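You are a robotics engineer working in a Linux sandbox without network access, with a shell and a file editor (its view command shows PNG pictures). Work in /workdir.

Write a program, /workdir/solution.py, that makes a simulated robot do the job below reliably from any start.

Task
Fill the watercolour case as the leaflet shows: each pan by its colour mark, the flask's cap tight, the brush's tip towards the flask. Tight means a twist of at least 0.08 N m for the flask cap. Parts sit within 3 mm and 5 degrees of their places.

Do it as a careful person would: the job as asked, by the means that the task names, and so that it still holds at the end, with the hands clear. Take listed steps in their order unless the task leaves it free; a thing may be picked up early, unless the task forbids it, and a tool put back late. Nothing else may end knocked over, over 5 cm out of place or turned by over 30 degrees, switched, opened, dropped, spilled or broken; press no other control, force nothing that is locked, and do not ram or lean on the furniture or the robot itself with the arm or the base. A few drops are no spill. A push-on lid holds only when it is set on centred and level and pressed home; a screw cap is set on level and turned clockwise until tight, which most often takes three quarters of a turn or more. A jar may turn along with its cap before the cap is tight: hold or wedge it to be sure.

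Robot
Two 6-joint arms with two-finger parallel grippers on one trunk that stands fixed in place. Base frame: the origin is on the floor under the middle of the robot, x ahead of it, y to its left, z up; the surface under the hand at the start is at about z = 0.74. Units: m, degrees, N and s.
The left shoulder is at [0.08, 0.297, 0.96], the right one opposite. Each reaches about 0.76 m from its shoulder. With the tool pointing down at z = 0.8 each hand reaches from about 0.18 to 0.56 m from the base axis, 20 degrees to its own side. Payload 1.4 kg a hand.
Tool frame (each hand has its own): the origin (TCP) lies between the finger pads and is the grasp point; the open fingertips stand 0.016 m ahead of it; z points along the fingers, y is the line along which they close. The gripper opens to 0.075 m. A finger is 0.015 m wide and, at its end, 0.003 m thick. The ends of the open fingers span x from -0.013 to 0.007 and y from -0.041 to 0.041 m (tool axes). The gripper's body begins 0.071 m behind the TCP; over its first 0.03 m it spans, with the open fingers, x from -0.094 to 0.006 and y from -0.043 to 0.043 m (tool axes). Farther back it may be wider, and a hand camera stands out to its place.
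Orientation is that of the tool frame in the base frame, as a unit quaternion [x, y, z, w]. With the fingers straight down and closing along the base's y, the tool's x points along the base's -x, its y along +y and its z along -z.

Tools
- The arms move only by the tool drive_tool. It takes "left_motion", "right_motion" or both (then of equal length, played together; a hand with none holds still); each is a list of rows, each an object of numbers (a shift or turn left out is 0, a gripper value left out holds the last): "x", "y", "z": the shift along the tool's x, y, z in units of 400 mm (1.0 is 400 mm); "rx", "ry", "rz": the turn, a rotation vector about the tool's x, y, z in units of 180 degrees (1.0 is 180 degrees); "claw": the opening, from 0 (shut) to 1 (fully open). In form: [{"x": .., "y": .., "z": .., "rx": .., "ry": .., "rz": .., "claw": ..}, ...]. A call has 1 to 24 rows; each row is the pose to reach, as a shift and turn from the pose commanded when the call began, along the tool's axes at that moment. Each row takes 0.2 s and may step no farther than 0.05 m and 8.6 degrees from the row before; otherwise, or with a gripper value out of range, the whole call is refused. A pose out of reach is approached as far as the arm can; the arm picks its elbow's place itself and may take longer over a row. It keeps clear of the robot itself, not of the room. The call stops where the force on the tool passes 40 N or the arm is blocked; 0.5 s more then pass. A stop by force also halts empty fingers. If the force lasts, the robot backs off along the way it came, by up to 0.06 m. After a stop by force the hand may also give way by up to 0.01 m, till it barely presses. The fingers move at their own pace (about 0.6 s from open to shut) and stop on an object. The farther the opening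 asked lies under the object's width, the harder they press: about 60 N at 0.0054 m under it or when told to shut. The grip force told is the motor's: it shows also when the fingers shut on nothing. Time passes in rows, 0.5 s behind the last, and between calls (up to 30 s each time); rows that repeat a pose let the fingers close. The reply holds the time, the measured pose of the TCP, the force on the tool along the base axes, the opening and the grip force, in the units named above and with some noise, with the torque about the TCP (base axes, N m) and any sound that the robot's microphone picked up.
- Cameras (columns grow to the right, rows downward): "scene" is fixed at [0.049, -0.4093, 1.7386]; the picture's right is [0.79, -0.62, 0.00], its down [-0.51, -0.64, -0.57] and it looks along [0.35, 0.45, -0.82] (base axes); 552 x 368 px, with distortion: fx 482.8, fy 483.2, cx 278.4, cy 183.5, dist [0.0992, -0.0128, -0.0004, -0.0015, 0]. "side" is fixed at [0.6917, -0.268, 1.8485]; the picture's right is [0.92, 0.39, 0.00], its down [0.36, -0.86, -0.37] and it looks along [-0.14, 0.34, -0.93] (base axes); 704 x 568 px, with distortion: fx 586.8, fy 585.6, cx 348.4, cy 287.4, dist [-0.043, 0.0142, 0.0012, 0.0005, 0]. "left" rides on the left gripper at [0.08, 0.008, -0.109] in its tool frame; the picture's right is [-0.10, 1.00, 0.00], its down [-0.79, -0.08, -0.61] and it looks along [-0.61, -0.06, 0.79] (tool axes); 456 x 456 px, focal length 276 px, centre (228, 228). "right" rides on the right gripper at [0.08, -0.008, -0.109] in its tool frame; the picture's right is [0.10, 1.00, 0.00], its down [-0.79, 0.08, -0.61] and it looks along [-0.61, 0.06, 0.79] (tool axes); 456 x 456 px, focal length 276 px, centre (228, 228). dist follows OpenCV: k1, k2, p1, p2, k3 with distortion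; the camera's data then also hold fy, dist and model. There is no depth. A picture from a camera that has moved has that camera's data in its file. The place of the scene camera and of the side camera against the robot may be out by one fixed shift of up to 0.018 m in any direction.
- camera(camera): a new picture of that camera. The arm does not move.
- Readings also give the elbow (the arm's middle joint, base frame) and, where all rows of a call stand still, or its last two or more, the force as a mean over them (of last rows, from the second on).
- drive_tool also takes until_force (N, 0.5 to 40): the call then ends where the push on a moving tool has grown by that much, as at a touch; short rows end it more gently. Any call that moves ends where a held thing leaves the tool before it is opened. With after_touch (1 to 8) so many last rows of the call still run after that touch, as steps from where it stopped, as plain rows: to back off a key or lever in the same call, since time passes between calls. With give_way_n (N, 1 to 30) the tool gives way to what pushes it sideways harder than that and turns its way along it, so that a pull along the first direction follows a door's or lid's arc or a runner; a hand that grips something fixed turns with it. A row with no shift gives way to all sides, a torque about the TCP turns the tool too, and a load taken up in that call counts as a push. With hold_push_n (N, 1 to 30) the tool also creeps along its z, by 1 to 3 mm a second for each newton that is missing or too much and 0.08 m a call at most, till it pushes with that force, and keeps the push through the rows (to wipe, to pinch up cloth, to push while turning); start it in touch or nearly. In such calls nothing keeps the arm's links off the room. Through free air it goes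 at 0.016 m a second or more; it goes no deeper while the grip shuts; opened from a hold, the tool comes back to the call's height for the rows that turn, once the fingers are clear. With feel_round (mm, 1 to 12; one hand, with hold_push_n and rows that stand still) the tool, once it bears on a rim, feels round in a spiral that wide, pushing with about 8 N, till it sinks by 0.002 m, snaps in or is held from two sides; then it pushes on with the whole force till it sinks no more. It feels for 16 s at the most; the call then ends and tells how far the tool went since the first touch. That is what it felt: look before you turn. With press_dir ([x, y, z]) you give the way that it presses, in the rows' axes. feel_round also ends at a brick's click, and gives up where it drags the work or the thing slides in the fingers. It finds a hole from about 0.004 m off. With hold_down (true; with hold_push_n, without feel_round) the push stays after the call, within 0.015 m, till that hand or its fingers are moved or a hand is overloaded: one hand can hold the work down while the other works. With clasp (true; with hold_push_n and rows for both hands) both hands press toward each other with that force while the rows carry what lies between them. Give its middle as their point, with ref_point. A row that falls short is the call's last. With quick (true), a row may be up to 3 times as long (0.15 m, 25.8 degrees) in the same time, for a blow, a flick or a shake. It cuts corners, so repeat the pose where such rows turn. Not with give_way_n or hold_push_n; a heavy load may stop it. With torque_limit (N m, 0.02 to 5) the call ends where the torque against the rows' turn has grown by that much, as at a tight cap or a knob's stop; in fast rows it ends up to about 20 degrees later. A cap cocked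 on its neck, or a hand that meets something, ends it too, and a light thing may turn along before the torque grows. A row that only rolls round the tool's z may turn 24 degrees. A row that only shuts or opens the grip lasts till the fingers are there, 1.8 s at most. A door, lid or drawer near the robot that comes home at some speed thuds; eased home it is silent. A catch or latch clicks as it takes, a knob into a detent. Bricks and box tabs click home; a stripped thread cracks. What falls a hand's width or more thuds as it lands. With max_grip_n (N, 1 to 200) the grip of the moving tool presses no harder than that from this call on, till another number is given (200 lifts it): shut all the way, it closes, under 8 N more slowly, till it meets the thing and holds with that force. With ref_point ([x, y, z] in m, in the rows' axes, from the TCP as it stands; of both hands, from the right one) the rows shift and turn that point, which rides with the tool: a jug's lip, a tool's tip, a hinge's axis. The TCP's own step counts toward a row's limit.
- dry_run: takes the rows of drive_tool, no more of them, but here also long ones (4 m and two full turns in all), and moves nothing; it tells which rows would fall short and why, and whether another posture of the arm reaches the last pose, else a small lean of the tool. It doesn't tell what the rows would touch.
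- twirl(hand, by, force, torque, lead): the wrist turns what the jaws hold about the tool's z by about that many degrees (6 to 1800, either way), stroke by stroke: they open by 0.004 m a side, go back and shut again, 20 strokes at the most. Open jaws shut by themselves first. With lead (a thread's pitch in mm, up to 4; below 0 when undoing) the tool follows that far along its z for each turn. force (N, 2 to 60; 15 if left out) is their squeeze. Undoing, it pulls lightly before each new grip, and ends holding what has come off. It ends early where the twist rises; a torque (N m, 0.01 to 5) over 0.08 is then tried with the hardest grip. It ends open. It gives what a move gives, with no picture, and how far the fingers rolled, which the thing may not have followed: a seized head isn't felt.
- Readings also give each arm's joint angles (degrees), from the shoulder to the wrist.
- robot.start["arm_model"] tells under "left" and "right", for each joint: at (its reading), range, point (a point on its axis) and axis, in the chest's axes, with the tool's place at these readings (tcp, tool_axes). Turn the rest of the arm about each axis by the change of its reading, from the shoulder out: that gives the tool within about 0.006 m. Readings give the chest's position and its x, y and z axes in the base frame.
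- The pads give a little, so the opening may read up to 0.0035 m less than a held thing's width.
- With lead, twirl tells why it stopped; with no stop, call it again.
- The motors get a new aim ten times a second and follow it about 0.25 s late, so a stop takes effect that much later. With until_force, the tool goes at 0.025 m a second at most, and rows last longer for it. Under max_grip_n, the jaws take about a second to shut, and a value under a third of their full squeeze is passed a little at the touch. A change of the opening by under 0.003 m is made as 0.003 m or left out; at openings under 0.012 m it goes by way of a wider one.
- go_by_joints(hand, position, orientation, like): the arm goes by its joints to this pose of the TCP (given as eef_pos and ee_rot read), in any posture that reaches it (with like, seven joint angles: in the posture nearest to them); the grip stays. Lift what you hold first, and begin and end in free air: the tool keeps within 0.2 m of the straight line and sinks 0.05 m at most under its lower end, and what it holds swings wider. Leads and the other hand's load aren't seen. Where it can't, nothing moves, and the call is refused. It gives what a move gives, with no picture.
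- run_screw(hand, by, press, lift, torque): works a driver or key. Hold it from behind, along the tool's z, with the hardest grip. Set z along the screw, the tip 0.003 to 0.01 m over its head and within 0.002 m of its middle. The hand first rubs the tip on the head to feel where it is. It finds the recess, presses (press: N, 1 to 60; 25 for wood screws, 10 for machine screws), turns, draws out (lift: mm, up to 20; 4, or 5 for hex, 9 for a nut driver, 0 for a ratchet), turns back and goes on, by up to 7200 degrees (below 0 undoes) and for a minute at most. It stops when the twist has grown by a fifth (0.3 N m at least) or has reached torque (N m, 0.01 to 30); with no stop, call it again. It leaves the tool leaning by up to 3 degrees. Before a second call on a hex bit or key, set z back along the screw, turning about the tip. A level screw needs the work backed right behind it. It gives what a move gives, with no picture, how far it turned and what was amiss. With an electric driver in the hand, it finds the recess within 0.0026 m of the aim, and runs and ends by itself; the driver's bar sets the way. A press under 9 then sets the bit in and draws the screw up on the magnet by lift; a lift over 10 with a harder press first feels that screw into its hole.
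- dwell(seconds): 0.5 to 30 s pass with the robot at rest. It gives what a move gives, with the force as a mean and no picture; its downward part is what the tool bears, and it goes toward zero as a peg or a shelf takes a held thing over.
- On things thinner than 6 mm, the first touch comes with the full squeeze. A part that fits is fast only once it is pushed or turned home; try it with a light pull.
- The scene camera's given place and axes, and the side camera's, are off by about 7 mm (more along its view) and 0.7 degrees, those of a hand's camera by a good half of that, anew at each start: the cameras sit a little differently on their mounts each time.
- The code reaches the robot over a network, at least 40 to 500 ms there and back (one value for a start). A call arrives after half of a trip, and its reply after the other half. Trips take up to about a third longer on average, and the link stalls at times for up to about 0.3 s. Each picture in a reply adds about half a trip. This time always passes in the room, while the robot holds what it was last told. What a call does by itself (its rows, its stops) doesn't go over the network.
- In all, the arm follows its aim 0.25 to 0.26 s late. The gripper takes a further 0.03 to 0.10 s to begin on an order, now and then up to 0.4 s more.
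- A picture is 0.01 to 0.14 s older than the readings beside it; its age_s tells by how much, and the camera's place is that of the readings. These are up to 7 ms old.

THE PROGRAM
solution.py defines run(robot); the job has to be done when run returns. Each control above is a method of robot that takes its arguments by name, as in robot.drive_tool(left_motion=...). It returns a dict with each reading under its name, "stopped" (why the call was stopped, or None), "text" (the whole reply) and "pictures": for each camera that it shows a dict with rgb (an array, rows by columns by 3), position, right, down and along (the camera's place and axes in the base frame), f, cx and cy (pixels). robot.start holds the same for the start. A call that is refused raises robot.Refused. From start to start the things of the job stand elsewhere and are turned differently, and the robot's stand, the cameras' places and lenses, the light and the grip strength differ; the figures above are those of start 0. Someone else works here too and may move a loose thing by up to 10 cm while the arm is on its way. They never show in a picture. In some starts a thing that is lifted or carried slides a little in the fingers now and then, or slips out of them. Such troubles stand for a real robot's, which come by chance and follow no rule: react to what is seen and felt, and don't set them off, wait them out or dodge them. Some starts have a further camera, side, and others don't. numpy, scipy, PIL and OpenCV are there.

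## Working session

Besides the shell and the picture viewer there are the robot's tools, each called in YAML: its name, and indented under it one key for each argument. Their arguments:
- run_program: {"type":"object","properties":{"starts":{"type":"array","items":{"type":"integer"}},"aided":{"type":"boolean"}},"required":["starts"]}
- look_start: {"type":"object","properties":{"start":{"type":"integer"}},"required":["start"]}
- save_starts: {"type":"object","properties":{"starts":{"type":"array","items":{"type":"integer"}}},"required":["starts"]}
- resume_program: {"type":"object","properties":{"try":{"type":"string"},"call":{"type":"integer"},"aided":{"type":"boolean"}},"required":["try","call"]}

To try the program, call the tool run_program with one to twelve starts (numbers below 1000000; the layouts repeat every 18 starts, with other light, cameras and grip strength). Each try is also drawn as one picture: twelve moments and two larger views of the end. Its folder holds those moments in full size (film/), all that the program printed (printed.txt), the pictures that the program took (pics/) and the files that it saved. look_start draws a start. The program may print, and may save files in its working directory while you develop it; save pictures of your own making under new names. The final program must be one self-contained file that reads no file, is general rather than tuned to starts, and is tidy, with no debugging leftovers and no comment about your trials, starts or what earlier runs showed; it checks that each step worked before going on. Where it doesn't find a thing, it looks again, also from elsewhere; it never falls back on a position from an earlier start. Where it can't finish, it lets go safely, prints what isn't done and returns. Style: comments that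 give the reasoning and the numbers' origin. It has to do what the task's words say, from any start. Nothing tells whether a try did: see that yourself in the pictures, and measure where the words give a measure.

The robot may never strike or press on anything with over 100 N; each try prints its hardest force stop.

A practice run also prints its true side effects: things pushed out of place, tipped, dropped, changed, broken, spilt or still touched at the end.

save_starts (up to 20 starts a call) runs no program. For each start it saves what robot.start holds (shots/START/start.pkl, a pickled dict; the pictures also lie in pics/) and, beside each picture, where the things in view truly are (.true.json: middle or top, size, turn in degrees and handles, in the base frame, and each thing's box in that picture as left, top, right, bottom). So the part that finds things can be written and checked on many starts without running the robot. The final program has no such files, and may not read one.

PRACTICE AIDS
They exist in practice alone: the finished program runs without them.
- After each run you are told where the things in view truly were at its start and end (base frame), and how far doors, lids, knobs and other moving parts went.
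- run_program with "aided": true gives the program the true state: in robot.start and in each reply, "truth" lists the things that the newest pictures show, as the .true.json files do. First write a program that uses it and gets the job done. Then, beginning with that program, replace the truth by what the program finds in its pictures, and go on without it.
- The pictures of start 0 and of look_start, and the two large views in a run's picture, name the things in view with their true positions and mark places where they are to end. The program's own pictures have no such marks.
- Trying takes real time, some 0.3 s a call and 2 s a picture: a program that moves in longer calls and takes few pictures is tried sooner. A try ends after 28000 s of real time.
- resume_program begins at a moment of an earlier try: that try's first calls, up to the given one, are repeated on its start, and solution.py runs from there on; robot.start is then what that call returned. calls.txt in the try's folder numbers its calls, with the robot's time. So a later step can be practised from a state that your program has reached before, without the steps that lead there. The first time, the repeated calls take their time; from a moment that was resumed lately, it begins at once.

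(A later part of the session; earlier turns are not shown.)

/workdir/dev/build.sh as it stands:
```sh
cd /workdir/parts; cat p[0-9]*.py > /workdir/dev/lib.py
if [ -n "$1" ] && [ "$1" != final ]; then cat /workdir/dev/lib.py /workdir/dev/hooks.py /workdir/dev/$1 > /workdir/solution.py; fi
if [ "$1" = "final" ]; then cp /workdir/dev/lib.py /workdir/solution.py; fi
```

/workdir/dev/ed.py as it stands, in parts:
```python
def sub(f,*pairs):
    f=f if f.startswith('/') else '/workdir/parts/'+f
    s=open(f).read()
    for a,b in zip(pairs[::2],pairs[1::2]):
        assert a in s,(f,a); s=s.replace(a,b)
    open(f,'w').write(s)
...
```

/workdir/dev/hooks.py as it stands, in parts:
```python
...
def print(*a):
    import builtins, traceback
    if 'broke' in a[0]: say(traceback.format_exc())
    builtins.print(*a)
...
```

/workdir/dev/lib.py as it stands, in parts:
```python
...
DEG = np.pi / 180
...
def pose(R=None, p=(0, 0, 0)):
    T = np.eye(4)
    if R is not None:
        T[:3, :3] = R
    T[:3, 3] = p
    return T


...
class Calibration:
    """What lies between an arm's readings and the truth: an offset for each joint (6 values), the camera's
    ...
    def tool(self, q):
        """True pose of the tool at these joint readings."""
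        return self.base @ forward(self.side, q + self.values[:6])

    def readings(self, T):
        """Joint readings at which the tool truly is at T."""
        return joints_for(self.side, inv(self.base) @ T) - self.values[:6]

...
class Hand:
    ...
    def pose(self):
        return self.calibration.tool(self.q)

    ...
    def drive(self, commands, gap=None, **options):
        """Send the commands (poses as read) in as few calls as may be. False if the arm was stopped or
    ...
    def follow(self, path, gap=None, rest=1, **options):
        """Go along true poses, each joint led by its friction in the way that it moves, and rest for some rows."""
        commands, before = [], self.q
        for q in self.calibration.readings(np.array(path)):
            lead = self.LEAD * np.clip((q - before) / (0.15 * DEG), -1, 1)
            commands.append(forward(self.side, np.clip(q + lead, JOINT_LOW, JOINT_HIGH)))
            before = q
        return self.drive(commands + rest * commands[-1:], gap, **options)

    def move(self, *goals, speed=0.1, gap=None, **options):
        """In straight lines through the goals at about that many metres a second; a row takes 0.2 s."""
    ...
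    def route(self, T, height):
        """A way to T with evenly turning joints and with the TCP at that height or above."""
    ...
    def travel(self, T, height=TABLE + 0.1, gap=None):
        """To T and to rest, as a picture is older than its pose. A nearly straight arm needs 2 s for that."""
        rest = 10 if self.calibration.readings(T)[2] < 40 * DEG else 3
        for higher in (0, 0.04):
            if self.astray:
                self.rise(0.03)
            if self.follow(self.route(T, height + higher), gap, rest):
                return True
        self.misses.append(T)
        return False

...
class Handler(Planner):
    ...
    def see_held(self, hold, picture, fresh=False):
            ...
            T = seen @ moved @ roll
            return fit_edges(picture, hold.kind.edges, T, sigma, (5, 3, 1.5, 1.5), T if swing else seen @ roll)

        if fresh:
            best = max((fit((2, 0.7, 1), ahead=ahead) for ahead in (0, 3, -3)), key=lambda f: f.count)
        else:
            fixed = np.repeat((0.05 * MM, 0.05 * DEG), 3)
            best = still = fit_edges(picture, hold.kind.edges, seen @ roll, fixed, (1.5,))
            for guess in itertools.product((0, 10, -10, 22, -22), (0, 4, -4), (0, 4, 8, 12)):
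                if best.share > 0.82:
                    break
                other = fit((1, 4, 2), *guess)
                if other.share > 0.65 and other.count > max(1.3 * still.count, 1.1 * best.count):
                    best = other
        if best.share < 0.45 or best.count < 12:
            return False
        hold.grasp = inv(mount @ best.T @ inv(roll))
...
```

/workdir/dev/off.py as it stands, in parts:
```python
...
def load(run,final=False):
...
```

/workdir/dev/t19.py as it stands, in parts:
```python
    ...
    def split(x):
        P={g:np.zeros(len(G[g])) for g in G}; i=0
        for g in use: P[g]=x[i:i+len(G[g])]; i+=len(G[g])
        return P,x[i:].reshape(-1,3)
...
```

run_program:
  starts: [159,162,163,164,165,172]
  aided: true

```text
start 159: the program ran to its end; ended at 845 s after 444 calls; force stops 0; side effects: none; picture: runs/061_start159/film.png
truly, at the start (base frame, m): watercolour case middle [0.546, 0.076, 0.752], turned -171.0 degrees; pan insert middle [0.602, 0.377, 0.751], turned -89.0 degrees; paint pan middle [0.323, -0.195, 0.747], turned 37.0 degrees; paint pan middle [0.308, 0.122, 0.747], turned 122.0 degrees; paint pan middle [0.316, 0.313, 0.747], turned 31.0 degrees; paint pan middle [0.548, -0.364, 0.747], turned -152.0 degrees; paint pan middle [0.254, 0.064, 0.747], turned 118.0 degrees; paint pan middle [0.333, -0.049, 0.747], turned -171.0 degrees; paint pan middle [0.362, -0.141, 0.747], turned 104.0 degrees; paint pan middle [0.463, 0.285, 0.747], turned 113.0 degrees; water flask middle [0.475, -0.087, 0.764], turned -93.0 degrees; wash brush middle [0.611, -0.117, 0.757], turned -122.0 degrees; flask cap middle [0.429, -0.261, 0.747], turned -82.0 degrees
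truly, at the end (base frame, m): watercolour case middle [0.429, 0.045, 0.752], turned -139.0 degrees; pan insert middle [0.463, 0.051, 0.763], turned -139.0 degrees; paint pan middle [0.52, 0.067, 0.759], turned 41.0 degrees; paint pan middle [0.493, 0.044, 0.759], turned 41.0 degrees; paint pan middle [0.466, 0.02, 0.759], turned 41.0 degrees; paint pan middle [0.438, -0.003, 0.759], turned -140.0 degrees; paint pan middle [0.488, 0.105, 0.759], turned -139.0 degrees; paint pan middle [0.46, 0.082, 0.759], turned -139.0 degrees; paint pan middle [0.433, 0.059, 0.759], turned -139.0 degrees; paint pan middle [0.405, 0.035, 0.759], turned 41.0 degrees; water flask middle [0.381, -0.035, 0.776], turned -51.0 degrees; wash brush middle [0.404, 0.1, 0.764], turned -140.0 degrees; flask cap middle [0.381, -0.035, 0.797], turned 72.0 degrees
The case is filled.

start 162: the program ran to its end; ended at 886 s after 455 calls; force stops 0; side effects: none; picture: runs/061_start162/film.png
truly, at the start (base frame, m): watercolour case middle [0.559, 0.084, 0.752], turned -81.0 degrees; pan insert middle [0.685, 0.38, 0.751], turned -135.0 degrees; paint pan middle [0.43, -0.175, 0.747], turned -92.0 degrees; paint pan middle [0.344, 0.266, 0.747], turned -132.0 degrees; paint pan middle [0.479, 0.376, 0.747], turned 111.0 degrees; paint pan middle [0.485, -0.216, 0.747], turned 139.0 degrees; paint pan middle [0.38, 0.209, 0.747], turned 167.0 degrees; paint pan middle [0.415, -0.031, 0.747], turned 119.0 degrees; paint pan middle [0.399, -0.229, 0.747], turned 82.0 degrees; paint pan middle [0.449, 0.323, 0.747], turned 117.0 degrees; water flask middle [0.551, -0.119, 0.764], turned 71.0 degrees; wash brush middle [0.641, -0.136, 0.757], turned -53.0 degrees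; flask cap middle [0.621, -0.259, 0.747], turned 102.0 degrees
truly, at the end (base frame, m): watercolour case middle [0.364, 0.014, 0.752], turned -81.0 degrees; pan insert middle [0.377, 0.047, 0.763], turned -82.0 degrees; paint pan middle [0.393, 0.103, 0.759], turned -82.0 degrees; paint pan middle [0.399, 0.067, 0.759], turned -81.0 degrees; paint pan middle [0.404, 0.032, 0.759], turned 99.0 degrees; paint pan middle [0.409, -0.004, 0.759], turned 99.0 degrees; paint pan middle [0.344, 0.096, 0.759], turned 98.0 degrees; paint pan middle [0.349, 0.06, 0.759], turned -82.0 degrees; paint pan middle [0.354, 0.025, 0.759], turned 98.0 degrees; paint pan middle [0.359, -0.011, 0.759], turned 98.0 degrees; water flask middle [0.406, -0.069, 0.776], turned -173.0 degrees; wash brush middle [0.304, 0.02, 0.764], turned -81.0 degrees; flask cap middle [0.406, -0.069, 0.797], turned -70.0 degrees
The case is filled.

start 163: the program ran to its end; ended at 898 s after 442 calls; force stops 0; side effects: none; picture: runs/061_start163/film.png
truly, at the start (base frame, m): watercolour case middle [0.503, -0.053, 0.752], turned -90.0 degrees; pan insert middle [0.536, 0.179, 0.751], turned 88.0 degrees; paint pan middle [0.381, -0.251, 0.747], turned -66.0 degrees; paint pan middle [0.336, 0.085, 0.747], turned 123.0 degrees; paint pan middle [0.434, 0.413, 0.747], turned 128.0 degrees; paint pan middle [0.368, -0.392, 0.747], turned -49.0 degrees; paint pan middle [0.377, 0.028, 0.747], turned -114.0 degrees; paint pan middle [0.359, -0.128, 0.747], turned 23.0 degrees; paint pan middle [0.269, -0.209, 0.747], turned -127.0 degrees; paint pan middle [0.423, 0.279, 0.747], turned -160.0 degrees; water flask middle [0.476, -0.241, 0.764], turned -91.0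 degrees; wash brush middle [0.614, -0.29, 0.757], turned -73.0 degrees; flask cap middle [0.543, -0.251, 0.747], turned 139.0 degrees; brush rest middle [0.611, -0.282, 0.748], turned -73.0 degrees
truly, at the end (base frame, m): watercolour case middle [0.364, -0.076, 0.752], turned -68.0 degrees; pan insert middle [0.37, -0.041, 0.763], turned -69.0 degrees; paint pan middle [0.373, 0.018, 0.759], turned -68.0 degrees; paint pan middle [0.386, -0.016, 0.759], turned 112.0 degrees; paint pan middle [0.399, -0.049, 0.759], turned 112.0 degrees; paint pan middle [0.412, -0.083, 0.759], turned -69.0 degrees; paint pan middle [0.326, -0.001, 0.759], turned -68.0 degrees; paint pan middle [0.339, -0.034, 0.759], turned 111.0 degrees; paint pan middle [0.353, -0.068, 0.759], turned 112.0 degrees; paint pan middle [0.366, -0.1, 0.759], turned 111.0 degrees; water flask middle [0.425, -0.147, 0.776], turned -69.0 degrees; wash brush middle [0.304, -0.083, 0.764], turned -68.0 degrees; flask cap middle [0.425, -0.147, 0.797], turned -23.0 degrees
The case is filled.

start 164: the program ran to its end; ended at 1160 s after 541 calls; force stops 0; side effects: none; picture: runs/061_start164/film.png
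truly, at the start (base frame, m): watercolour case middle [0.708, -0.102, 0.752], turned 19.0 degrees; pan insert middle [0.726, 0.266, 0.751], turned -176.0 degrees; paint pan middle [0.434, -0.282, 0.747], turned -96.0 degrees; paint pan middle [0.389, -0.007, 0.747], turned 66.0 degrees; paint pan middle [0.562, 0.121, 0.747], turned -52.0 degrees; paint pan middle [0.504, -0.489, 0.747], turned 92.0 degrees; paint pan middle [0.434, -0.117, 0.747], turned 0.0 degrees; paint pan middle [0.514, -0.215, 0.747], turned -25.0 degrees; paint pan middle [0.564, -0.294, 0.747], turned -110.0 degrees; paint pan middle [0.457, 0.125, 0.747], turned 175.0 degrees; water flask middle [0.656, -0.284, 0.764], turned 94.0 degrees; wash brush middle [0.77, -0.344, 0.757], turned -116.0 degrees; flask cap middle [0.546, -0.422, 0.747], turned 16.0 degrees
truly, at the end (base frame, m): watercolour case middle [0.366, -0.088, 0.752], turned 66.0 degrees; pan insert middle [0.337, -0.108, 0.763], turned 66.0 degrees; paint pan middle [0.293, -0.148, 0.759], turned -114.0 degrees; paint pan middle [0.307, -0.115, 0.759], turned 66.0 degrees; paint pan middle [0.322, -0.082, 0.759], turned -114.0 degrees; paint pan middle [0.337, -0.049, 0.759], turned 66.0 degrees; paint pan middle [0.339, -0.168, 0.759], turned 66.0 degrees; paint pan middle [0.353, -0.135, 0.759], turned 66.0 degrees; paint pan middle [0.367, -0.102, 0.759], turned -114.0 degrees; paint pan middle [0.382, -0.068, 0.759], turned -114.0 degrees; water flask middle [0.375, 0.005, 0.776], turned 154.0 degrees; wash brush middle [0.414, -0.125, 0.764], turned 66.0 degrees; flask cap middle [0.375, 0.005, 0.797], turned -71.0 degrees
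The case is filled.

start 165: the program ran to its end; ended at 905 s after 442 calls; force stops 0; side effects: none; picture: runs/061_start165/film.png
truly, at the start (base frame, m): watercolour case middle [0.524, 0.094, 0.752], turned -94.0 degrees; pan insert middle [0.745, 0.333, 0.751], turned 168.0 degrees; paint pan middle [0.376, -0.032, 0.747], turned 5.0 degrees; paint pan middle [0.354, 0.263, 0.747], turned -146.0 degrees; paint pan middle [0.442, 0.402, 0.747], turned -19.0 degrees; paint pan middle [0.272, -0.194, 0.747], turned 137.0 degrees; paint pan middle [0.288, 0.124, 0.747], turned -71.0 degrees; paint pan middle [0.45, -0.159, 0.747], turned -109.0 degrees; paint pan middle [0.339, -0.136, 0.747], turned -5.0 degrees; paint pan middle [0.288, 0.206, 0.747], turned 151.0 degrees; water flask middle [0.455, -0.078, 0.764], turned 100.0 degrees; wash brush middle [0.611, -0.18, 0.757], turned -89.0 degrees; flask cap middle [0.481, -0.216, 0.747], turned -125.0 degrees; brush rest middle [0.611, -0.171, 0.748], turned -89.0 degrees
truly, at the end (base frame, m): watercolour case middle [0.391, 0.044, 0.752], turned -112.0 degrees; pan insert middle [0.418, 0.065, 0.763], turned -112.0 degrees; paint pan middle [0.462, 0.105, 0.759], turned 68.0 degrees; paint pan middle [0.449, 0.072, 0.759], turned -112.0 degrees; paint pan middle [0.435, 0.039, 0.759], turned -112.0 degrees; paint pan middle [0.421, 0.006, 0.759], turned 68.0 degrees; paint pan middle [0.416, 0.124, 0.759], turned -112.0 degrees; paint pan middle [0.402, 0.091, 0.759], turned -112.0 degrees; paint pan middle [0.388, 0.058, 0.759], turned -112.0 degrees; paint pan middle [0.374, 0.025, 0.759], turned 68.0 degrees; water flask middle [0.385, -0.048, 0.776], turned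 156.0 degrees; wash brush middle [0.343, 0.08, 0.764], turned -112.0 degrees; flask cap middle [0.385, -0.048, 0.797], turned -89.0 degrees
The case is filled.

start 172: the program ran to its end; ended at 1002 s after 440 calls; force stops 0; side effects: none; picture: runs/061_start172/film.png
truly, at the start (base frame, m): watercolour case middle [0.533, -0.101, 0.752], turned -19.0 degrees; pan insert middle [0.599, 0.159, 0.751], turned -108.0 degrees; paint pan middle [0.344, -0.226, 0.747], turned -67.0 degrees; paint pan middle [0.459, 0.122, 0.747], turned -81.0 degrees; paint pan middle [0.323, 0.244, 0.747], turned -74.0 degrees; paint pan middle [0.382, -0.287, 0.747], turned 57.0 degrees; paint pan middle [0.404, 0.092, 0.747], turned -146.0 degrees; paint pan middle [0.441, -0.281, 0.747], turned 32.0 degrees; paint pan middle [0.417, -0.349, 0.747], turned -140.0 degrees; paint pan middle [0.245, 0.094, 0.747], turned 97.0 degrees; water flask middle [0.519, -0.294, 0.764], turned -100.0 degrees; wash brush middle [0.595, -0.346, 0.757], turned -113.0 degrees; flask cap middle [0.492, -0.398, 0.747], turned -79.0 degrees; brush rest middle [0.598, -0.339, 0.748], turned -113.0 degrees
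truly, at the end (base frame, m): watercolour case middle [0.402, -0.086, 0.752], turned -49.0 degrees; pan insert middle [0.396, -0.051, 0.763], turned -49.0 degrees; paint pan middle [0.38, 0.006, 0.759], turned -50.0 degrees; paint pan middle [0.403, -0.021, 0.759], turned -49.0 degrees; paint pan middle [0.426, -0.049, 0.759], turned -50.0 degrees; paint pan middle [0.45, -0.076, 0.759], turned 131.0 degrees; paint pan middle [0.342, -0.026, 0.759], turned 130.0 degrees; paint pan middle [0.365, -0.054, 0.759], turned 130.0 degrees; paint pan middle [0.389, -0.08, 0.759], turned 130.0 degrees; paint pan middle [0.412, -0.108, 0.759], turned 131.0 degrees; water flask middle [0.482, -0.133, 0.776], turned 129.0 degrees; wash brush middle [0.348, -0.112, 0.764], turned -49.0 degrees; flask cap middle [0.482, -0.133, 0.797], turned 150.0 degrees
The case is filled.
```

```bash
cd /workdir; sh dev/odd.sh 061; cat dev/odd.sh; cat dev/lg.sh
```

```text
061_start159: 401 STOPPED drive_tool; 407 STOPPED drive_tool; 432 sits brush; 440 sits yellow;
061_start162: 421 STOPPED drive_tool;
061_start163: 317 sits black; 415 STOPPED drive_tool;
061_start164: 165 search insert; 191 lower insert; 207 lower insert; 231 see yellow; 288 sits red; 357 tip_in brown; 403 aim flask; 403 put_back flask; 495 STOPPED drive_tool; 501 STOPPED drive_tool; 533 sits yellow; 533 sits cap;
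061_start165: 144 search insert; 306 sits brown; 402 STOPPED drive_tool; 409 STOPPED drive_tool;
061_start172: 264 see brown; 402 STOPPED drive_tool; 409 sits cap; 433 sits yellow;
#!/bin/sh
# anything out of the ordinary in a batch
for d in /workdir/runs/$1*/; do grep -E "STOPPED|SHORT|Trace|put_back <|> search|stand_up|achieve = False|close_on.*False|aim.*False|read_marks.*False|sits.*False|tip_on.*False|tighten = False|lower.*False|tip_in.*False|see p.*False" $d/dev.txt | grep -v "= None" | sed -E 's/ +/ /g; s/<([a-z]+) [^>]*>/\1/; s/\([^)]*\)//g' | awk -v n=$(basename $d) 'BEGIN{printf "%s:",n} {k=($2==">"||$2=="<")?$3" "$4:($2=="sits"||$2=="see")?$2" "$4:$2" "$3; printf " %s %s;",$1,k} END{print ""}'; done
#!/bin/sh
# log of a run between two call numbers
awk -v a=$2 -v b=$3 '$1>=a && $1<=b' /workdir/runs/$1*/dev.txt | grep -vE "retake|settle|^ *[0-9]+ +[<>] (pick|install|put_in)|carry.*True|aim.*True|see_base.*True|view_case.*True${4:+|$4}" | sed -E 's/ +/ /g; s/ c[0-9.]+ gap/ g/; s/ lean/ l/' | cut -c1-${5:-140}
```

View /workdir/runs/061_start172/film.png

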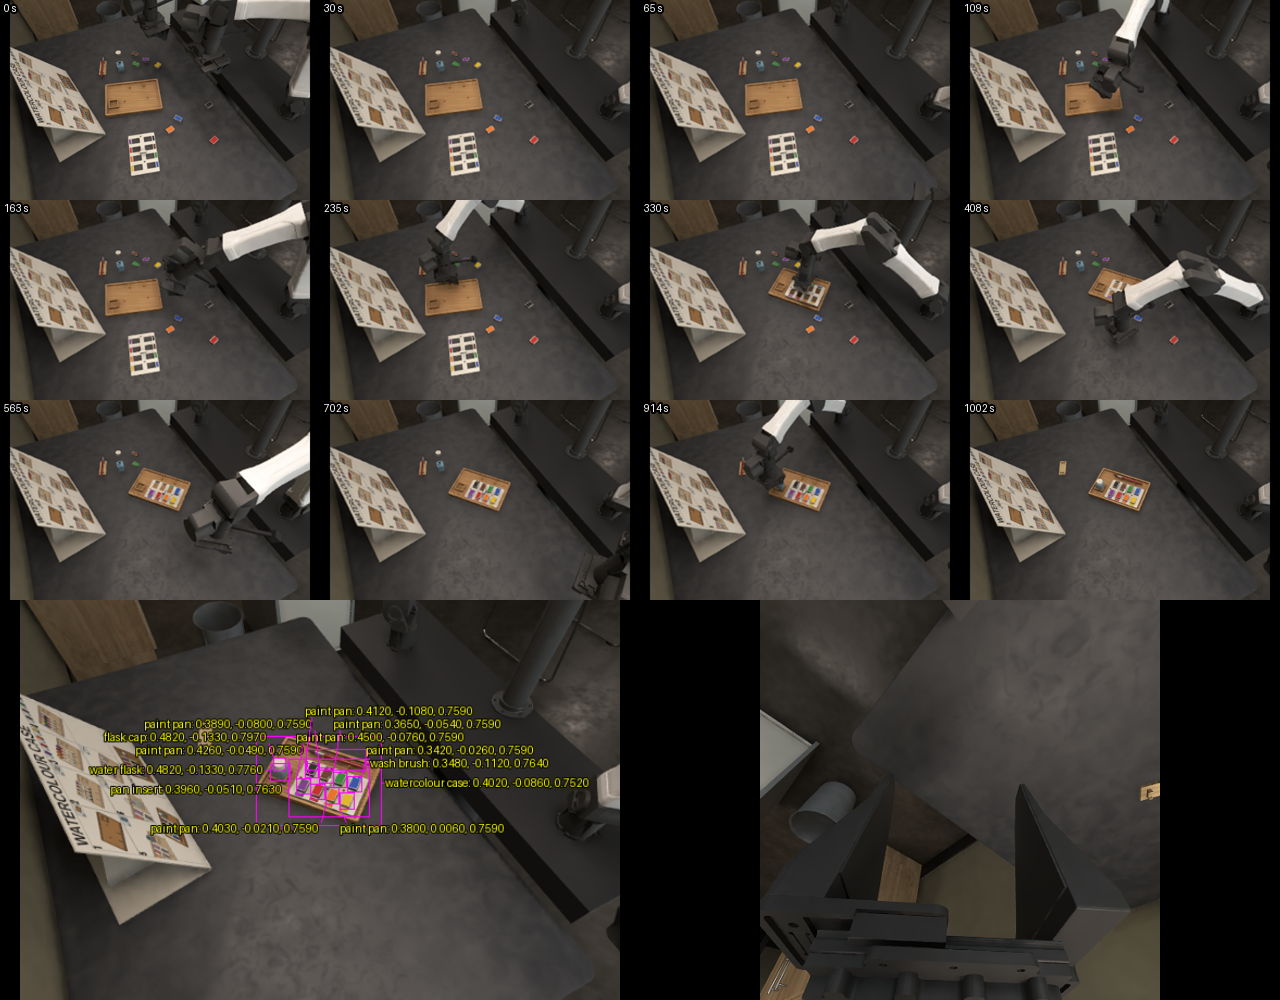

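```bash
cd /workdir; sh dev/lg.sh 061_start164 168 228 | head -40; sh dev/lg.sh 061_start164 385 440 | head -50
```

```text
 169 see p58 insert 20.0m 209.4m = True (570.9,287.9,-1.1,-169.2)true(573,283,0,-170,t0)
 174 close_on <insert left w24 l15 g23.2> = True 
 175 see_held <insert left w24 l15 g23.2> p59 = True [ 0.7 0.3 -0. 0.7 0. -0.3]
 179 see_held <insert left w24 l15 g23.2> p60 = True [ 0. -0.1 0. -0.1 -0. 0. ]
 181 see_held <insert left w24 l15 g23.2> p61 = True [-0. -0. -0. -0. 0. 0.]
 191 lower <insert left w24 l15 g23.2> (334.4,-112.3,12.3,66.6) 0 = False [-4.4 -4.9 11.4 -1.2 0.7 -0.1]
 193 see_held <insert left w24 l15 g23.2> p62 = True [-0. -0.1 0. -0.1 0.3 0. ]
 197 see_held <insert left w24 l15 g23.2> p63 = True [-0.1 -0. -0. -0.1 0.2 0. ]
 207 lower <insert left w24 l15 g23.2> (337.1,-109.7,13.0,66.7) 1 = False [-1.3 -1.8 10.2 -0.8 0.5 -0.1]
 209 see_held <insert left w24 l15 g23.2> p64 = True [-0.1 -0. -0. -0.1 0.3 0. ]
 213 see_held <insert left w24 l15 g23.2> p65 = True [-0.1 0. -0. -0.1 0.1 -0. ]
 223 lower <insert left w24 l15 g23.2> (334.7,-112.3,12.6,66.6) 2 = True [ 2.5 0.7 0.2 0. -0.4 -0. ]
 226 sits p66 insert = True fit392/0.99 [-0.6 -0.5 -0.6 0. 0.3 -0. ] true(338,-109,12,66,t0)
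 226 read_marks p66 = None True
 226 < achieve = True 
 226 CHECKPOINT achieve ('insert',) t=498.9 cpu=62
 226 > achieve yellow
 387 tip_in <black left w21 l15 g20.0> (379.6,-68.4,11.9,66.2) 0 = True [-0.8 -0.3 0.7 -0.2 0.2 0.1]
 390 sits p101 black = True fit58/0.94 [ 0.2 -0.7 0. -0.7 -0.1 0.2] true(382,-68,12,-114,t0)
 390 < achieve = True 
 390 CHECKPOINT achieve ('black',) t=822.0 cpu=67
 390 > achieve flask
 395 see p102 flask 20.0m 209.4m = True (660.7,-280.6,1.8,4.0)true(656,-284,0,94,t0)
 397 close_on <flask right w32 l25 g31.2> = True 
 398 see_held <flask right w32 l25 g31.2> p103 = False [0. 0. 0. 0. 0. 0.]
 401 see_held <flask right w32 l25 g31.2> p104 = True [ 9.1 0.1 12. -0. -23.9 -0.1]
 403 see_held <flask right w32 l25 g31.2> p105 = False [ 0. 0. -0. 0. 0. 0.]
 403 aim <flask right w32 l25 g31.2> (88.0,30.0,-727.6,-90.0) 29.5m = False 
 403 > put_back <flask right w32 l25 g31.2>
 405 see_held <flask right w32 l25 g31.2> p106 = False [ 0. 0. -0. 0. 0. 0.]
 408 < put_back = None 
 414 see p108 flask 20.0m 209.4m = True (451.5,76.3,0.2,13.3)true(453,73,0,103,t0)
 416 see p109 flask 20.0m 209.4m = True (451.6,77.6,-0.2,13.4)true(453,73,0,103,t0)
 421 close_on <flask left w32 l5 g31.2> = True 
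 422 see_held <flask left w32 l5 g31.2> p110 = True [ 0. 2.1 0.4 0.5 -0.1 -0.1]
 425 see_held <flask left w32 l5 g31.2> p111 = True [-0. -0. 0. -0. -0. 0.]
 430 tip_in <flask left w32 l5 g31.2> (371.5,5.4,11.8,66.1) 0 = True [-1. -1. 0. -0.3 0.5 -0.2]
 433 sits p112 flask = True fit65/0.92 [ 0.6 -0.1 -0.2 -0.1 0. -0.3] true(375,5,12,156,t0)
 433 < achieve = True 
 433 CHECKPOINT achieve ('flask',) t=911.6 cpu=69
 433 > achieve cap
 438 see p113 cap 20.0m 209.4m = True (547.8,-419.9,0.2,1.9)true(546,-422,0,16,t0)
```

```bash
cd /workdir/dev; cat > pv.py <<'E'
import pickle,sys,glob,cv2,numpy as np
D=pickle.load(open(glob.glob(f'/workdir/runs/{sys.argv[1]}*/log.pkl')[0],'rb'))['pics']
ims=[]
for k in map(int,sys.argv[2:]):
    im=cv2.imdecode(D[k]['jpg'],1)[:330,:,::-1].copy(); cv2.putText(im,str(k),(5,20),0,0.7,(0,255,255),2); ims.append(im)
    t=D[k]['truth']; t=t['things'] if isinstance(t,dict) else t or []
    print(k,[(x['name'],x['centre'],x['yaw'],x['tilt']) for x in t if 'pan' not in x['name'].split()[-1]])
while len(ims)%3: ims.append(0*ims[0])
cv2.imwrite('v.png',np.vstack([np.hstack(ims[i:i+3]) for i in range(0,len(ims),3)]))
E
python pv.py 061_start164 103 104 105 60 61 63
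```

```text
103 [('watercolour case', [0.366, -0.088, 0.752], 66.0, 0), ('pan insert', [0.337, -0.108, 0.763], 66.0, 0), ('water flask', [0.658, -0.283, 0.773], 94.0, 1), ('wash brush', [0.77, -0.344, 0.757], -116.0, 0), ('flask cap', [0.546, -0.422, 0.747], 16.0, 0), ('brush rest', [0.773, -0.336, 0.748], -116.0, 0), ('leaflet', [0.974, -0.114, 0.873], -90.0, 0)]
104 [('watercolour case', [0.366, -0.088, 0.752], 66.0, 0), ('pan insert', [0.337, -0.108, 0.763], 66.0, 0), ('water flask', [0.37, 0.004, 0.81], 66.0, 0), ('wash brush', [0.77, -0.344, 0.757], -116.0, 0), ('flask cap', [0.546, -0.422, 0.747], 16.0, 0)]
105 [('watercolour case', [0.366, -0.088, 0.752], 66.0, 0), ('pan insert', [0.337, -0.108, 0.763], 66.0, 0), ('water flask', [0.37, 0.004, 0.822], 66.0, 24), ('wash brush', [0.77, -0.344, 0.757], -116.0, 0), ('flask cap', [0.546, -0.422, 0.747], 16.0, 0)]
60 [('watercolour case', [0.366, -0.088, 0.752], 66.0, 0), ('pan insert', [0.336, -0.102, 0.788], 66.0, 1), ('water flask', [0.656, -0.284, 0.764], 94.0, 0), ('wash brush', [0.77, -0.344, 0.757], -116.0, 0), ('flask cap', [0.546, -0.422, 0.747], 16.0, 0)]
61 [('watercolour case', [0.366, -0.088, 0.752], 66.0, 0), ('pan insert', [0.338, -0.107, 0.791], 67.0, 1), ('water flask', [0.656, -0.284, 0.764], 94.0, 0), ('wash brush', [0.77, -0.344, 0.757], -116.0, 0), ('flask cap', [0.546, -0.422, 0.747], 16.0, 0)]
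63 [('watercolour case', [0.366, -0.088, 0.752], 66.0, 0), ('pan insert', [0.338, -0.108, 0.791], 66.0, 1), ('water flask', [0.656, -0.284, 0.764], 94.0, 0), ('wash brush', [0.77, -0.344, 0.757], -116.0, 0), ('flask cap', [0.546, -0.422, 0.747], 16.0, 0)]
```

View /workdir/dev/v.png

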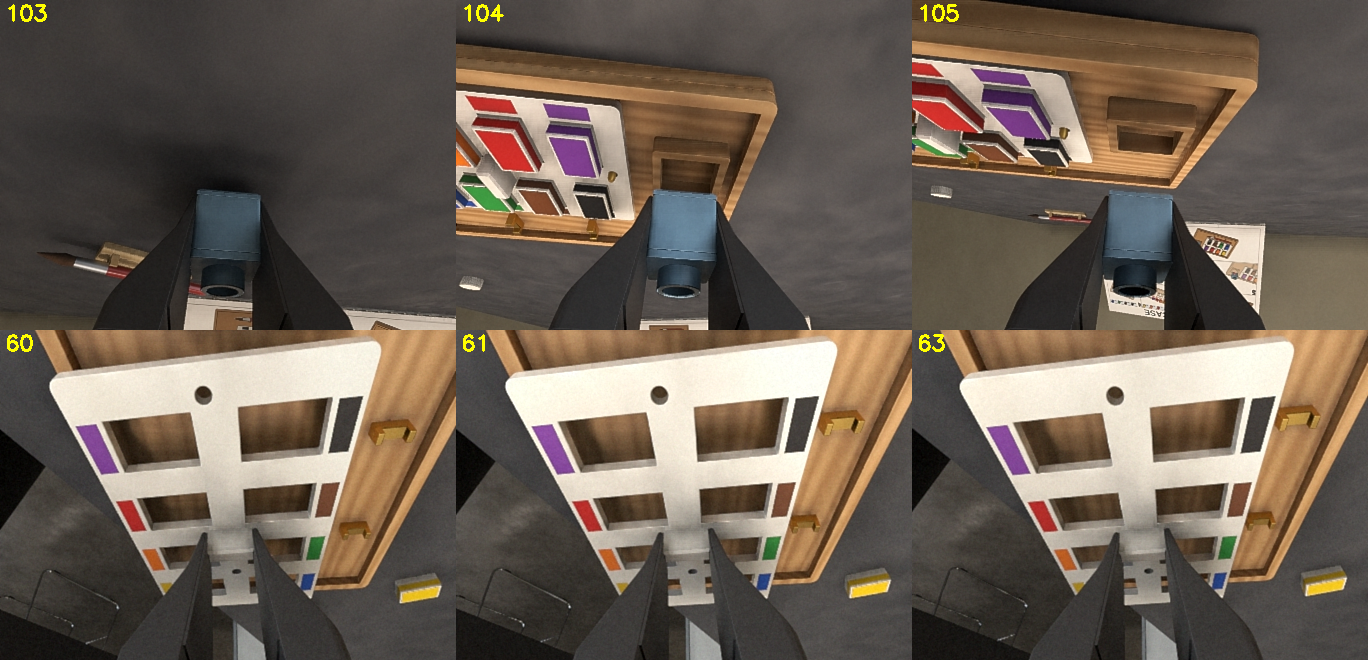

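```bash
cd /workdir/dev; awk '$1>=391 && $1<=409' ../runs/061_start164/dev.txt | cut -c1-170; cat > t51.py <<'E'
from lib import *
import pickle
D=pickle.load(open('../runs/061_start164/log.pkl','rb'))['pics']
np.set_printoptions(precision=1,suppress=True,linewidth=200)
for k in (102,103,104,105):
    p=D[k]; c=Calibration(p['side'],p['mount']); c.values=p['values']
    T=c.tool(p['q']); print(k,T[:3,3]*1e3,p['q']/DEG, p['at']['flask'][:3,3]*1e3)
M=pickle.load(open('../runs/061_start164/moves.pkl','rb'))
print(M[0].keys())
for m in M:
    if 391<=m.get('call',0)<=402: print(m['call'],m['side'],m['path'][-1]/DEG,m['cmd']/DEG,m['q']/DEG)
E
python t51.py; grep -n "def \|^class " ../parts/p2_vision.py; ls *.py | tr '\n' ' '
```

```text
 395     see p102 flask 20.0m 209.4m = True (660.7,-280.6,1.8,4.0)true(656,-284,0,94,t0)
 396     settle right (656.1,-281.0,36.8,4.0) = 18.7m [ -7.3   0.1 -17.2]
 397     close_on <flask right w32 lean25 c2.5 gap31.2> = True 
 398     see_held <flask right w32 lean25 c2.5 gap31.2> p103 = False [0. 0. 0. 0. 0. 0.]
 399   < pick = <flask right w32 lean25 c2.5 gap31.2> 
 399   > put_in <flask right w32 lean25 c2.5 gap31.2>
 400     carry <flask right w32 lean25 c2.5 gap31.2> (371.8,4.9,41.9,-23.8) = True 
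 401     see_held <flask right w32 lean25 c2.5 gap31.2> p104 = True [  9.1   0.1  12.   -0.  -23.9  -0.1]
 401     see_base p104 (88.0,30.0,-727.6,-90.0) = True (364.7,-86.8,-0.4,66.4)true(366,-88,0,66,t0)
 402     carry <flask right w32 lean25 c2.5 gap31.2> (372.4,5.8,41.5,-23.6) = True 
 403     see_held <flask right w32 lean25 c2.5 gap31.2> p105 = False [ 0.  0. -0.  0.  0.  0.]
 403     aim <flask right w32 lean25 c2.5 gap31.2> (88.0,30.0,-727.6,-90.0) 29.5m = False 
 403    > put_back <flask right w32 lean25 c2.5 gap31.2>
 404      carry <flask right w32 lean25 c2.5 gap31.2> (450.0,80.0,20.0,0.0) = True 
 405      see_held <flask right w32 lean25 c2.5 gap31.2> p106 = False [ 0.  0. -0.  0.  0.  0.]
 408    < put_back = None 
 408   < put_in = False 
 408  < install = False 
102 [ 649.1 -280.4  814.2] [ 2.1 73.  27.6 53.9  0.1  1.7] [ 656.6 -280.4  739.4]
103 [ 651.2 -281.2  767.9] [ 2.  75.9 32.2 46.6  0.   1.8] [ 660.7 -280.6  741.8]
104 [358.8   9.  803.7] [ 50.2  39.1  91.4  41.  -22.6 -72.6] [368.    5.2 777.7]
105 [360.9   9.3 811.6] [ 59.1  38.3  97.1  35.  -46.8 -79.5] [370.6   4.9 779.5]
dict_keys(['side', 'q0', 'path', 'cmd', 'q', 'ok', 'rest', 'by', 'by2', 'held', 'call'])
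392 left [48.   6.8 93.1 83.  -2.5  0.7] [48.2  6.1 93.6 83.3 -2.8  0.3] [48.   6.2 93.9 82.5 -2.4  0.8]
394 right [ 2.  72.5 27.5 53.5  0.1  1.9] [ 2.  73.2 27.9 53.2  0.1  1.9] [ 2.1 72.8 28.  53.6  0.   1.7]
396 right [ 2.  75.6 30.9 47.   0.1  1.8] [ 2.  76.3 31.4 46.6  0.1  1.8] [ 2.1 76.1 33.5 45.5 -0.1  1.7]
399 right [ 2.  75.1 28.2 51.4 -0.1  1.8] [ 2.  74.7 27.7 51.8 -0.1  1.8] [ 2.  74.4 30.4 50.3 -0.   1.8]
400 right [ 49.9  38.9  90.9  41.2 -22.9 -72.4] [ 50.   39.6  91.4  40.9 -22.9 -72.4] [ 50.2  39.3  91.3  41.  -22.6 -72.6]
402 right [ 59.1  38.3  96.9  34.8 -47.2 -79.3] [ 59.1  39.   97.4  34.5 -47.2 -79.4] [ 59.   38.4  97.   35.1 -46.8 -79.5]
9:class Picture:
12:    def __init__(self, data, calibration=None):
25:    def T(self):
30:    def rgb(self):
34:    def channel(self, name):
40:    def project(self, points):
51:    def rays(self, pixels):
58:    def sees(self, points, border=3):
65:    def cover(self, points, margin=2):
71:    def without(self, bodies):
80:    def colour(self, points):
86:def sample(image, pixels, how=cv2.INTER_LINEAR):
93:def faces(out, least=0.15):
98:class Edges:
102:    def __init__(self):
105:    def point(self, at, along, bright, channel, part, when=()):
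108:    def line(self, a, b, bright, channel, part, when=(), step=3 * MM, trim=1.5 * MM):
116:    def side(self, centre, half, out, *look, **spacing):
121:    def rectangle(self, centre, half, inside_bright, channel, part, **spacing):
126:    def circle(self, centre, radius, inside_bright, channel, part, count=32, when=lambda out: ()):
133:    def block(self, middle, half, low, high, channel, part, sides=SIDES):
143:    def box(self, centre, half):
148:    def done(self):
152:    def above(self, height):
158:    def unhidden(self, eye):
169:def box_corners(centre, half):
173:def edge_pixels(picture, T, edges):
185:def find_steps(picture, channels, pixels, normal, reach):
206:class Fit:
210:    def __init__(self, T, information=np.zeros((6, 6)), good=(), parts=(), possible=1):
216:    def covariance(self, beforehand=(2.0,) * 6):
222:def fit_edges(picture, edges, T, sigma, reaches=(6, 4, 2.5, 1.5, 1.5), prior=None, least_slope=4.0):
253:def slope_spectra(picture, channel, grid, size):
267:def search_edges(picture, kind, T, span, yaws, keep):
a.py cov.py drv.py e1.py ed.py ev.py hooks.py id1.py id2.py id3.py kin0.py lay.py lib.py m.py meas1.py meas2.py meas3.py off.py par.py pv.py simple.py solution_v1.py t1.py t10.py t11.py t12.py t13.py t14.py t15.py t16.py t17.py t18.py t19.py t2.py t20.py t21.py t22.py t23.py t3.py t30.py t31.py t4.py t40.py t41.py t42.py t43.py t44.py t45.py t46.py t47.py t48.py t49.py t5.py t50.py t51.py t6.py t7.py t8.py t9.py x1.py x10.py x11.py x12.py x13.py x14.py x15.py x16.py x17.py x2.py x3.py x4.py x5.py x6.py x7.py x8.py x9.py 
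```

```bash
cd /workdir/dev; cat > e1.py <<'E'
from ed import *
sub('p4_hand.py','''            before = q
        return self.drive(commands + rest * commands[-1:], gap, **options)
''','''            before = q
        rest = 10 if before[2] < 40 * DEG else rest          # a nearly straight arm needs 2 s to stop creeping
        return self.drive(commands + rest * commands[-1:], gap, **options)
''','''        """To T and to rest, as a picture is older than its pose. A nearly straight arm needs 2 s for that."""
        rest = 10 if self.calibration.readings(T)[2] < 40 * DEG else 3
''','''        """To T and well to rest, as a picture is older than its pose."""
''','self.route(T, height + higher), gap, rest)','self.route(T, height + higher), gap, rest=3)')
sub('p7_job.py','(0, 4, -4), (0, 4, 8, 12)):','(0, 4, -4), (0, 4, 8, 12, -6)):')
E
python e1.py; sh build.sh x7.py; awk 'length>120' lib.py; grep -h "settle" ../runs/05[569]*/dev.txt ../runs/061*/dev.txt | awk '{for(i=1;i<=NF;i++) if($i=="=") {v=$(i+1); sub("m","",v); if (v+0>6) print}}' | cut -c1-110 | head -40
```

```text
 445     settle right (714.7,-336.3,27.5,81.5) = 18.0m [ 7.2  1.9 16.4]
 409      settle right (430.7,-37.8,72.7,0.0) = 7.0m [3.3 1.3 6. ]
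 370      settle right (474.4,-130.1,73.0,0.0) = 6.4m [-3.5 -1.6 -5. ]
 396     settle right (656.1,-281.0,36.8,4.0) = 18.7m [ -7.3   0.1 -17.2]
```

run_program:
  starts: [167,168,169,170,171,182]
  aided: true

```text
start 167: the program ran to its end; ended at 955 s after 479 calls; force stops 0; side effects: none; picture: runs/062_start167/film.png
truly, at the start (base frame, m): watercolour case middle [0.49, -0.08, 0.752], turned -90.0 degrees; pan insert middle [0.588, 0.141, 0.751], turned 169.0 degrees; paint pan middle [0.346, -0.254, 0.747], turned -88.0 degrees; paint pan middle [0.323, 0.123, 0.747], turned -91.0 degrees; paint pan middle [0.407, 0.224, 0.747], turned 170.0 degrees; paint pan middle [0.395, -0.422, 0.747], turned 31.0 degrees; paint pan middle [0.461, 0.165, 0.747], turned 120.0 degrees; paint pan middle [0.541, -0.244, 0.747], turned -90.0 degrees; paint pan middle [0.476, -0.263, 0.747], turned -66.0 degrees; paint pan middle [0.335, 0.264, 0.747], turned -139.0 degrees; water flask middle [0.599, -0.305, 0.764], turned -74.0 degrees; wash brush middle [0.671, -0.235, 0.757], turned -79.0 degrees; flask cap middle [0.511, -0.353, 0.747], turned -21.0 degrees
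truly, at the end (base frame, m): watercolour case middle [0.413, -0.037, 0.752], turned -93.0 degrees; pan insert middle [0.433, -0.007, 0.763], turned -93.0 degrees; paint pan middle [0.461, 0.045, 0.759], turned -93.0 degrees; paint pan middle [0.459, 0.009, 0.759], turned -93.0 degrees; paint pan middle [0.457, -0.027, 0.759], turned -93.0 degrees; paint pan middle [0.455, -0.063, 0.759], turned 87.0 degrees; paint pan middle [0.411, 0.048, 0.759], turned 87.0 degrees; paint pan middle [0.409, 0.012, 0.759], turned -93.0 degrees; paint pan middle [0.407, -0.023, 0.759], turned 87.0 degrees; paint pan middle [0.404, -0.059, 0.759], turned -93.0 degrees; water flask middle [0.439, -0.126, 0.776], turned -4.0 degrees; wash brush middle [0.356, -0.018, 0.764], turned -93.0 degrees; flask cap middle [0.439, -0.126, 0.797], turned 156.0 degrees
The case is filled.

start 168: the program ran to its end; ended at 1007 s after 482 calls; force stops 0; side effects: none; picture: runs/062_start168/film.png
truly, at the start (base frame, m): watercolour case middle [0.642, 0.05, 0.752], turned 161.0 degrees; pan insert middle [0.637, 0.35, 0.751], turned 110.0 degrees; paint pan middle [0.346, -0.111, 0.747], turned 44.0 degrees; paint pan middle [0.352, 0.223, 0.747], turned -86.0 degrees; paint pan middle [0.462, 0.476, 0.747], turned 97.0 degrees; paint pan middle [0.521, -0.241, 0.747], turned -132.0 degrees; paint pan middle [0.443, 0.164, 0.747], turned -164.0 degrees; paint pan middle [0.433, 0.037, 0.747], turned -1.0 degrees; paint pan middle [0.324, -0.192, 0.747], turned -2.0 degrees; paint pan middle [0.342, 0.298, 0.747], turned -121.0 degrees; water flask middle [0.489, -0.109, 0.764], turned 150.0 degrees; wash brush middle [0.633, -0.239, 0.757], turned -73.0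 degrees; flask cap middle [0.421, -0.176, 0.747], turned -55.0 degrees; brush rest middle [0.631, -0.231, 0.748], turned -73.0 degrees
truly, at the end (base frame, m): watercolour case middle [0.365, 0.041, 0.752], turned -177.0 degrees; pan insert middle [0.396, 0.024, 0.763], turned -177.0 degrees; paint pan middle [0.451, 0.002, 0.759], turned 3.0 degrees; paint pan middle [0.415, 0.0, 0.759], turned -177.0 degrees; paint pan middle [0.379, -0.002, 0.759], turned 2.0 degrees; paint pan middle [0.343, -0.003, 0.759], turned 3.0 degrees; paint pan middle [0.449, 0.052, 0.759], turned -178.0 degrees; paint pan middle [0.413, 0.05, 0.759], turned 3.0 degrees; paint pan middle [0.377, 0.048, 0.759], turned 3.0 degrees; paint pan middle [0.341, 0.047, 0.759], turned -177.0 degrees; water flask middle [0.279, 0.007, 0.776], turned -88.0 degrees; wash brush middle [0.379, 0.1, 0.764], turned -178.0 degrees; flask cap middle [0.279, 0.007, 0.797], turned 67.0 degrees
The case is filled.

start 169: the program ran to its end; ended at 917 s after 418 calls; force stops 0; side effects: none; picture: runs/062_start169/film.png
truly, at the start (base frame, m): watercolour case middle [0.605, 0.009, 0.752], turned 163.0 degrees; pan insert middle [0.679, 0.322, 0.751], turned 92.0 degrees; paint pan middle [0.354, -0.092, 0.747], turned -130.0 degrees; paint pan middle [0.42, 0.178, 0.747], turned 45.0 degrees; paint pan middle [0.332, 0.251, 0.747], turned -71.0 degrees; paint pan middle [0.421, -0.246, 0.747], turned 171.0 degrees; paint pan middle [0.49, 0.176, 0.747], turned 9.0 degrees; paint pan middle [0.427, -0.09, 0.747], turned 90.0 degrees; paint pan middle [0.36, -0.225, 0.747], turned 143.0 degrees; paint pan middle [0.454, 0.282, 0.747], turned -77.0 degrees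; water flask middle [0.541, -0.161, 0.764], turned 57.0 degrees; wash brush middle [0.659, -0.245, 0.757], turned -92.0 degrees; flask cap middle [0.451, -0.15, 0.747], turned -125.0 degrees
truly, at the end (base frame, m): watercolour case middle [0.371, 0.031, 0.752], turned 178.0 degrees; pan insert middle [0.401, 0.012, 0.763], turned 178.0 degrees; paint pan middle [0.453, -0.015, 0.759], turned -2.0 degrees; paint pan middle [0.417, -0.014, 0.759], turned -2.0 degrees; paint pan middle [0.382, -0.012, 0.759], turned 178.0 degrees; paint pan middle [0.346, -0.011, 0.759], turned 178.0 degrees; paint pan middle [0.455, 0.035, 0.759], turned -2.0 degrees; paint pan middle [0.419, 0.036, 0.759], turned 178.0 degrees; paint pan middle [0.384, 0.037, 0.759], turned 178.0 degrees; paint pan middle [0.347, 0.038, 0.759], turned 178.0 degrees; water flask middle [0.282, 0.004, 0.776], turned 87.0 degrees; wash brush middle [0.389, 0.089, 0.764], turned 178.0 degrees; flask cap middle [0.282, 0.004, 0.797], turned -133.0 degrees
The case is filled.

start 170: the program ran to its end; ended at 819 s after 445 calls; force stops 0; side effects: none; picture: runs/062_start170/film.png
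truly, at the start (base frame, m): watercolour case middle [0.471, -0.151, 0.752], turned -86.0 degrees; pan insert middle [0.691, 0.159, 0.751], turned -179.0 degrees; paint pan middle [0.462, -0.419, 0.747], turned -94.0 degrees; paint pan middle [0.289, 0.002, 0.747], turned 130.0 degrees; paint pan middle [0.3, 0.088, 0.747], turned 168.0 degrees; paint pan middle [0.446, -0.574, 0.747], turned 64.0 degrees; paint pan middle [0.388, 0.036, 0.747], turned -1.0 degrees; paint pan middle [0.281, -0.341, 0.747], turned -146.0 degrees; paint pan middle [0.328, -0.428, 0.747], turned 134.0 degrees; paint pan middle [0.502, 0.111, 0.747], turned 136.0 degrees; water flask middle [0.517, -0.325, 0.764], turned -145.0 degrees; wash brush middle [0.59, -0.364, 0.757], turned -90.0 degrees; flask cap middle [0.44, -0.477, 0.747], turned -30.0 degrees; brush rest middle [0.59, -0.356, 0.748], turned -90.0 degrees
truly, at the end (base frame, m): watercolour case middle [0.47, -0.15, 0.752], turned -88.0 degrees; pan insert middle [0.486, -0.119, 0.763], turned -88.0 degrees; paint pan middle [0.51, -0.065, 0.759], turned -88.0 degrees; paint pan middle [0.511, -0.101, 0.759], turned 92.0 degrees; paint pan middle [0.512, -0.137, 0.759], turned 92.0 degrees; paint pan middle [0.513, -0.173, 0.759], turned 91.0 degrees; paint pan middle [0.46, -0.066, 0.759], turned -89.0 degrees; paint pan middle [0.461, -0.102, 0.759], turned -89.0 degrees; paint pan middle [0.462, -0.137, 0.759], turned 91.0 degrees; paint pan middle [0.463, -0.173, 0.759], turned -88.0 degrees; water flask middle [0.502, -0.237, 0.776], turned -180.0 degrees; wash brush middle [0.411, -0.137, 0.764], turned -89.0 degrees; flask cap middle [0.502, -0.237, 0.797], turned 149.0 degrees
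The case is filled.

start 171: the program ran to its end; ended at 989 s after 464 calls; force stops 0; side effects: none; picture: runs/062_start171/film.png
truly, at the start (base frame, m): watercolour case middle [0.6, 0.014, 0.752], turned -19.0 degrees; pan insert middle [0.591, 0.251, 0.751], turned -12.0 degrees; paint pan middle [0.391, -0.184, 0.747], turned -122.0 degrees; paint pan middle [0.345, 0.266, 0.747], turned 86.0 degrees; paint pan middle [0.463, 0.42, 0.747], turned 20.0 degrees; paint pan middle [0.296, -0.289, 0.747], turned -30.0 degrees; paint pan middle [0.404, 0.281, 0.747], turned -16.0 degrees; paint pan middle [0.382, 0.04, 0.747], turned -83.0 degrees; paint pan middle [0.414, -0.245, 0.747], turned -23.0 degrees; paint pan middle [0.348, 0.358, 0.747], turned -5.0 degrees; water flask middle [0.55, -0.147, 0.764], turned 170.0 degrees; wash brush middle [0.663, -0.202, 0.757], turned -119.0 degrees; flask cap middle [0.538, -0.225, 0.747], turned 153.0 degrees
truly, at the end (base frame, m): watercolour case middle [0.364, 0.015, 0.752], turned -75.0 degrees; pan insert middle [0.374, 0.049, 0.763], turned -75.0 degrees; paint pan middle [0.384, 0.107, 0.759], turned -75.0 degrees; paint pan middle [0.393, 0.073, 0.759], turned 105.0 degrees; paint pan middle [0.402, 0.038, 0.759], turned -75.0 degrees; paint pan middle [0.412, 0.003, 0.759], turned -75.0 degrees; paint pan middle [0.335, 0.095, 0.759], turned -76.0 degrees; paint pan middle [0.345, 0.06, 0.759], turned 105.0 degrees; paint pan middle [0.354, 0.026, 0.759], turned 105.0 degrees; paint pan middle [0.363, -0.01, 0.759], turned -75.0 degrees; water flask middle [0.416, -0.062, 0.776], turned -76.0 degrees; wash brush middle [0.304, 0.015, 0.764], turned -75.0 degrees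; flask cap middle [0.416, -0.062, 0.797], turned 74.0 degrees
The case is filled.

start 182: the program ran to its end; ended at 1278 s after 669 calls; force stops 0; side effects: none; picture: runs/062_start182/film.png
truly, at the start (base frame, m): watercolour case middle [0.708, -0.102, 0.752], turned 19.0 degrees; pan insert middle [0.726, 0.266, 0.751], turned -176.0 degrees; paint pan middle [0.434, -0.282, 0.747], turned -96.0 degrees; paint pan middle [0.389, -0.007, 0.747], turned 66.0 degrees; paint pan middle [0.562, 0.121, 0.747], turned -52.0 degrees; paint pan middle [0.504, -0.489, 0.747], turned 92.0 degrees; paint pan middle [0.434, -0.117, 0.747], turned 0.0 degrees; paint pan middle [0.514, -0.215, 0.747], turned -25.0 degrees; paint pan middle [0.564, -0.294, 0.747], turned -110.0 degrees; paint pan middle [0.457, 0.125, 0.747], turned 175.0 degrees; water flask middle [0.656, -0.284, 0.764], turned 94.0 degrees; wash brush middle [0.77, -0.344, 0.757], turned -116.0 degrees; flask cap middle [0.546, -0.422, 0.747], turned 16.0 degrees
truly, at the end (base frame, m): watercolour case middle [0.369, -0.091, 0.752], turned 65.0 degrees; pan insert middle [0.34, -0.111, 0.763], turned 65.0 degrees; paint pan middle [0.295, -0.15, 0.759], turned -115.0 degrees; paint pan middle [0.31, -0.117, 0.759], turned 65.0 degrees; paint pan middle [0.325, -0.084, 0.759], turned -115.0 degrees; paint pan middle [0.34, -0.052, 0.759], turned 65.0 degrees; paint pan middle [0.34, -0.171, 0.759], turned 66.0 degrees; paint pan middle [0.355, -0.138, 0.759], turned 66.0 degrees; paint pan middle [0.371, -0.105, 0.759], turned -114.0 degrees; paint pan middle [0.386, -0.073, 0.759], turned -115.0 degrees; water flask middle [0.379, 0.001, 0.776], turned -26.0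 degrees; wash brush middle [0.415, -0.131, 0.764], turned 65.0 degrees; flask cap middle [0.379, 0.001, 0.797], turned -101.0 degrees
The case is filled.
```

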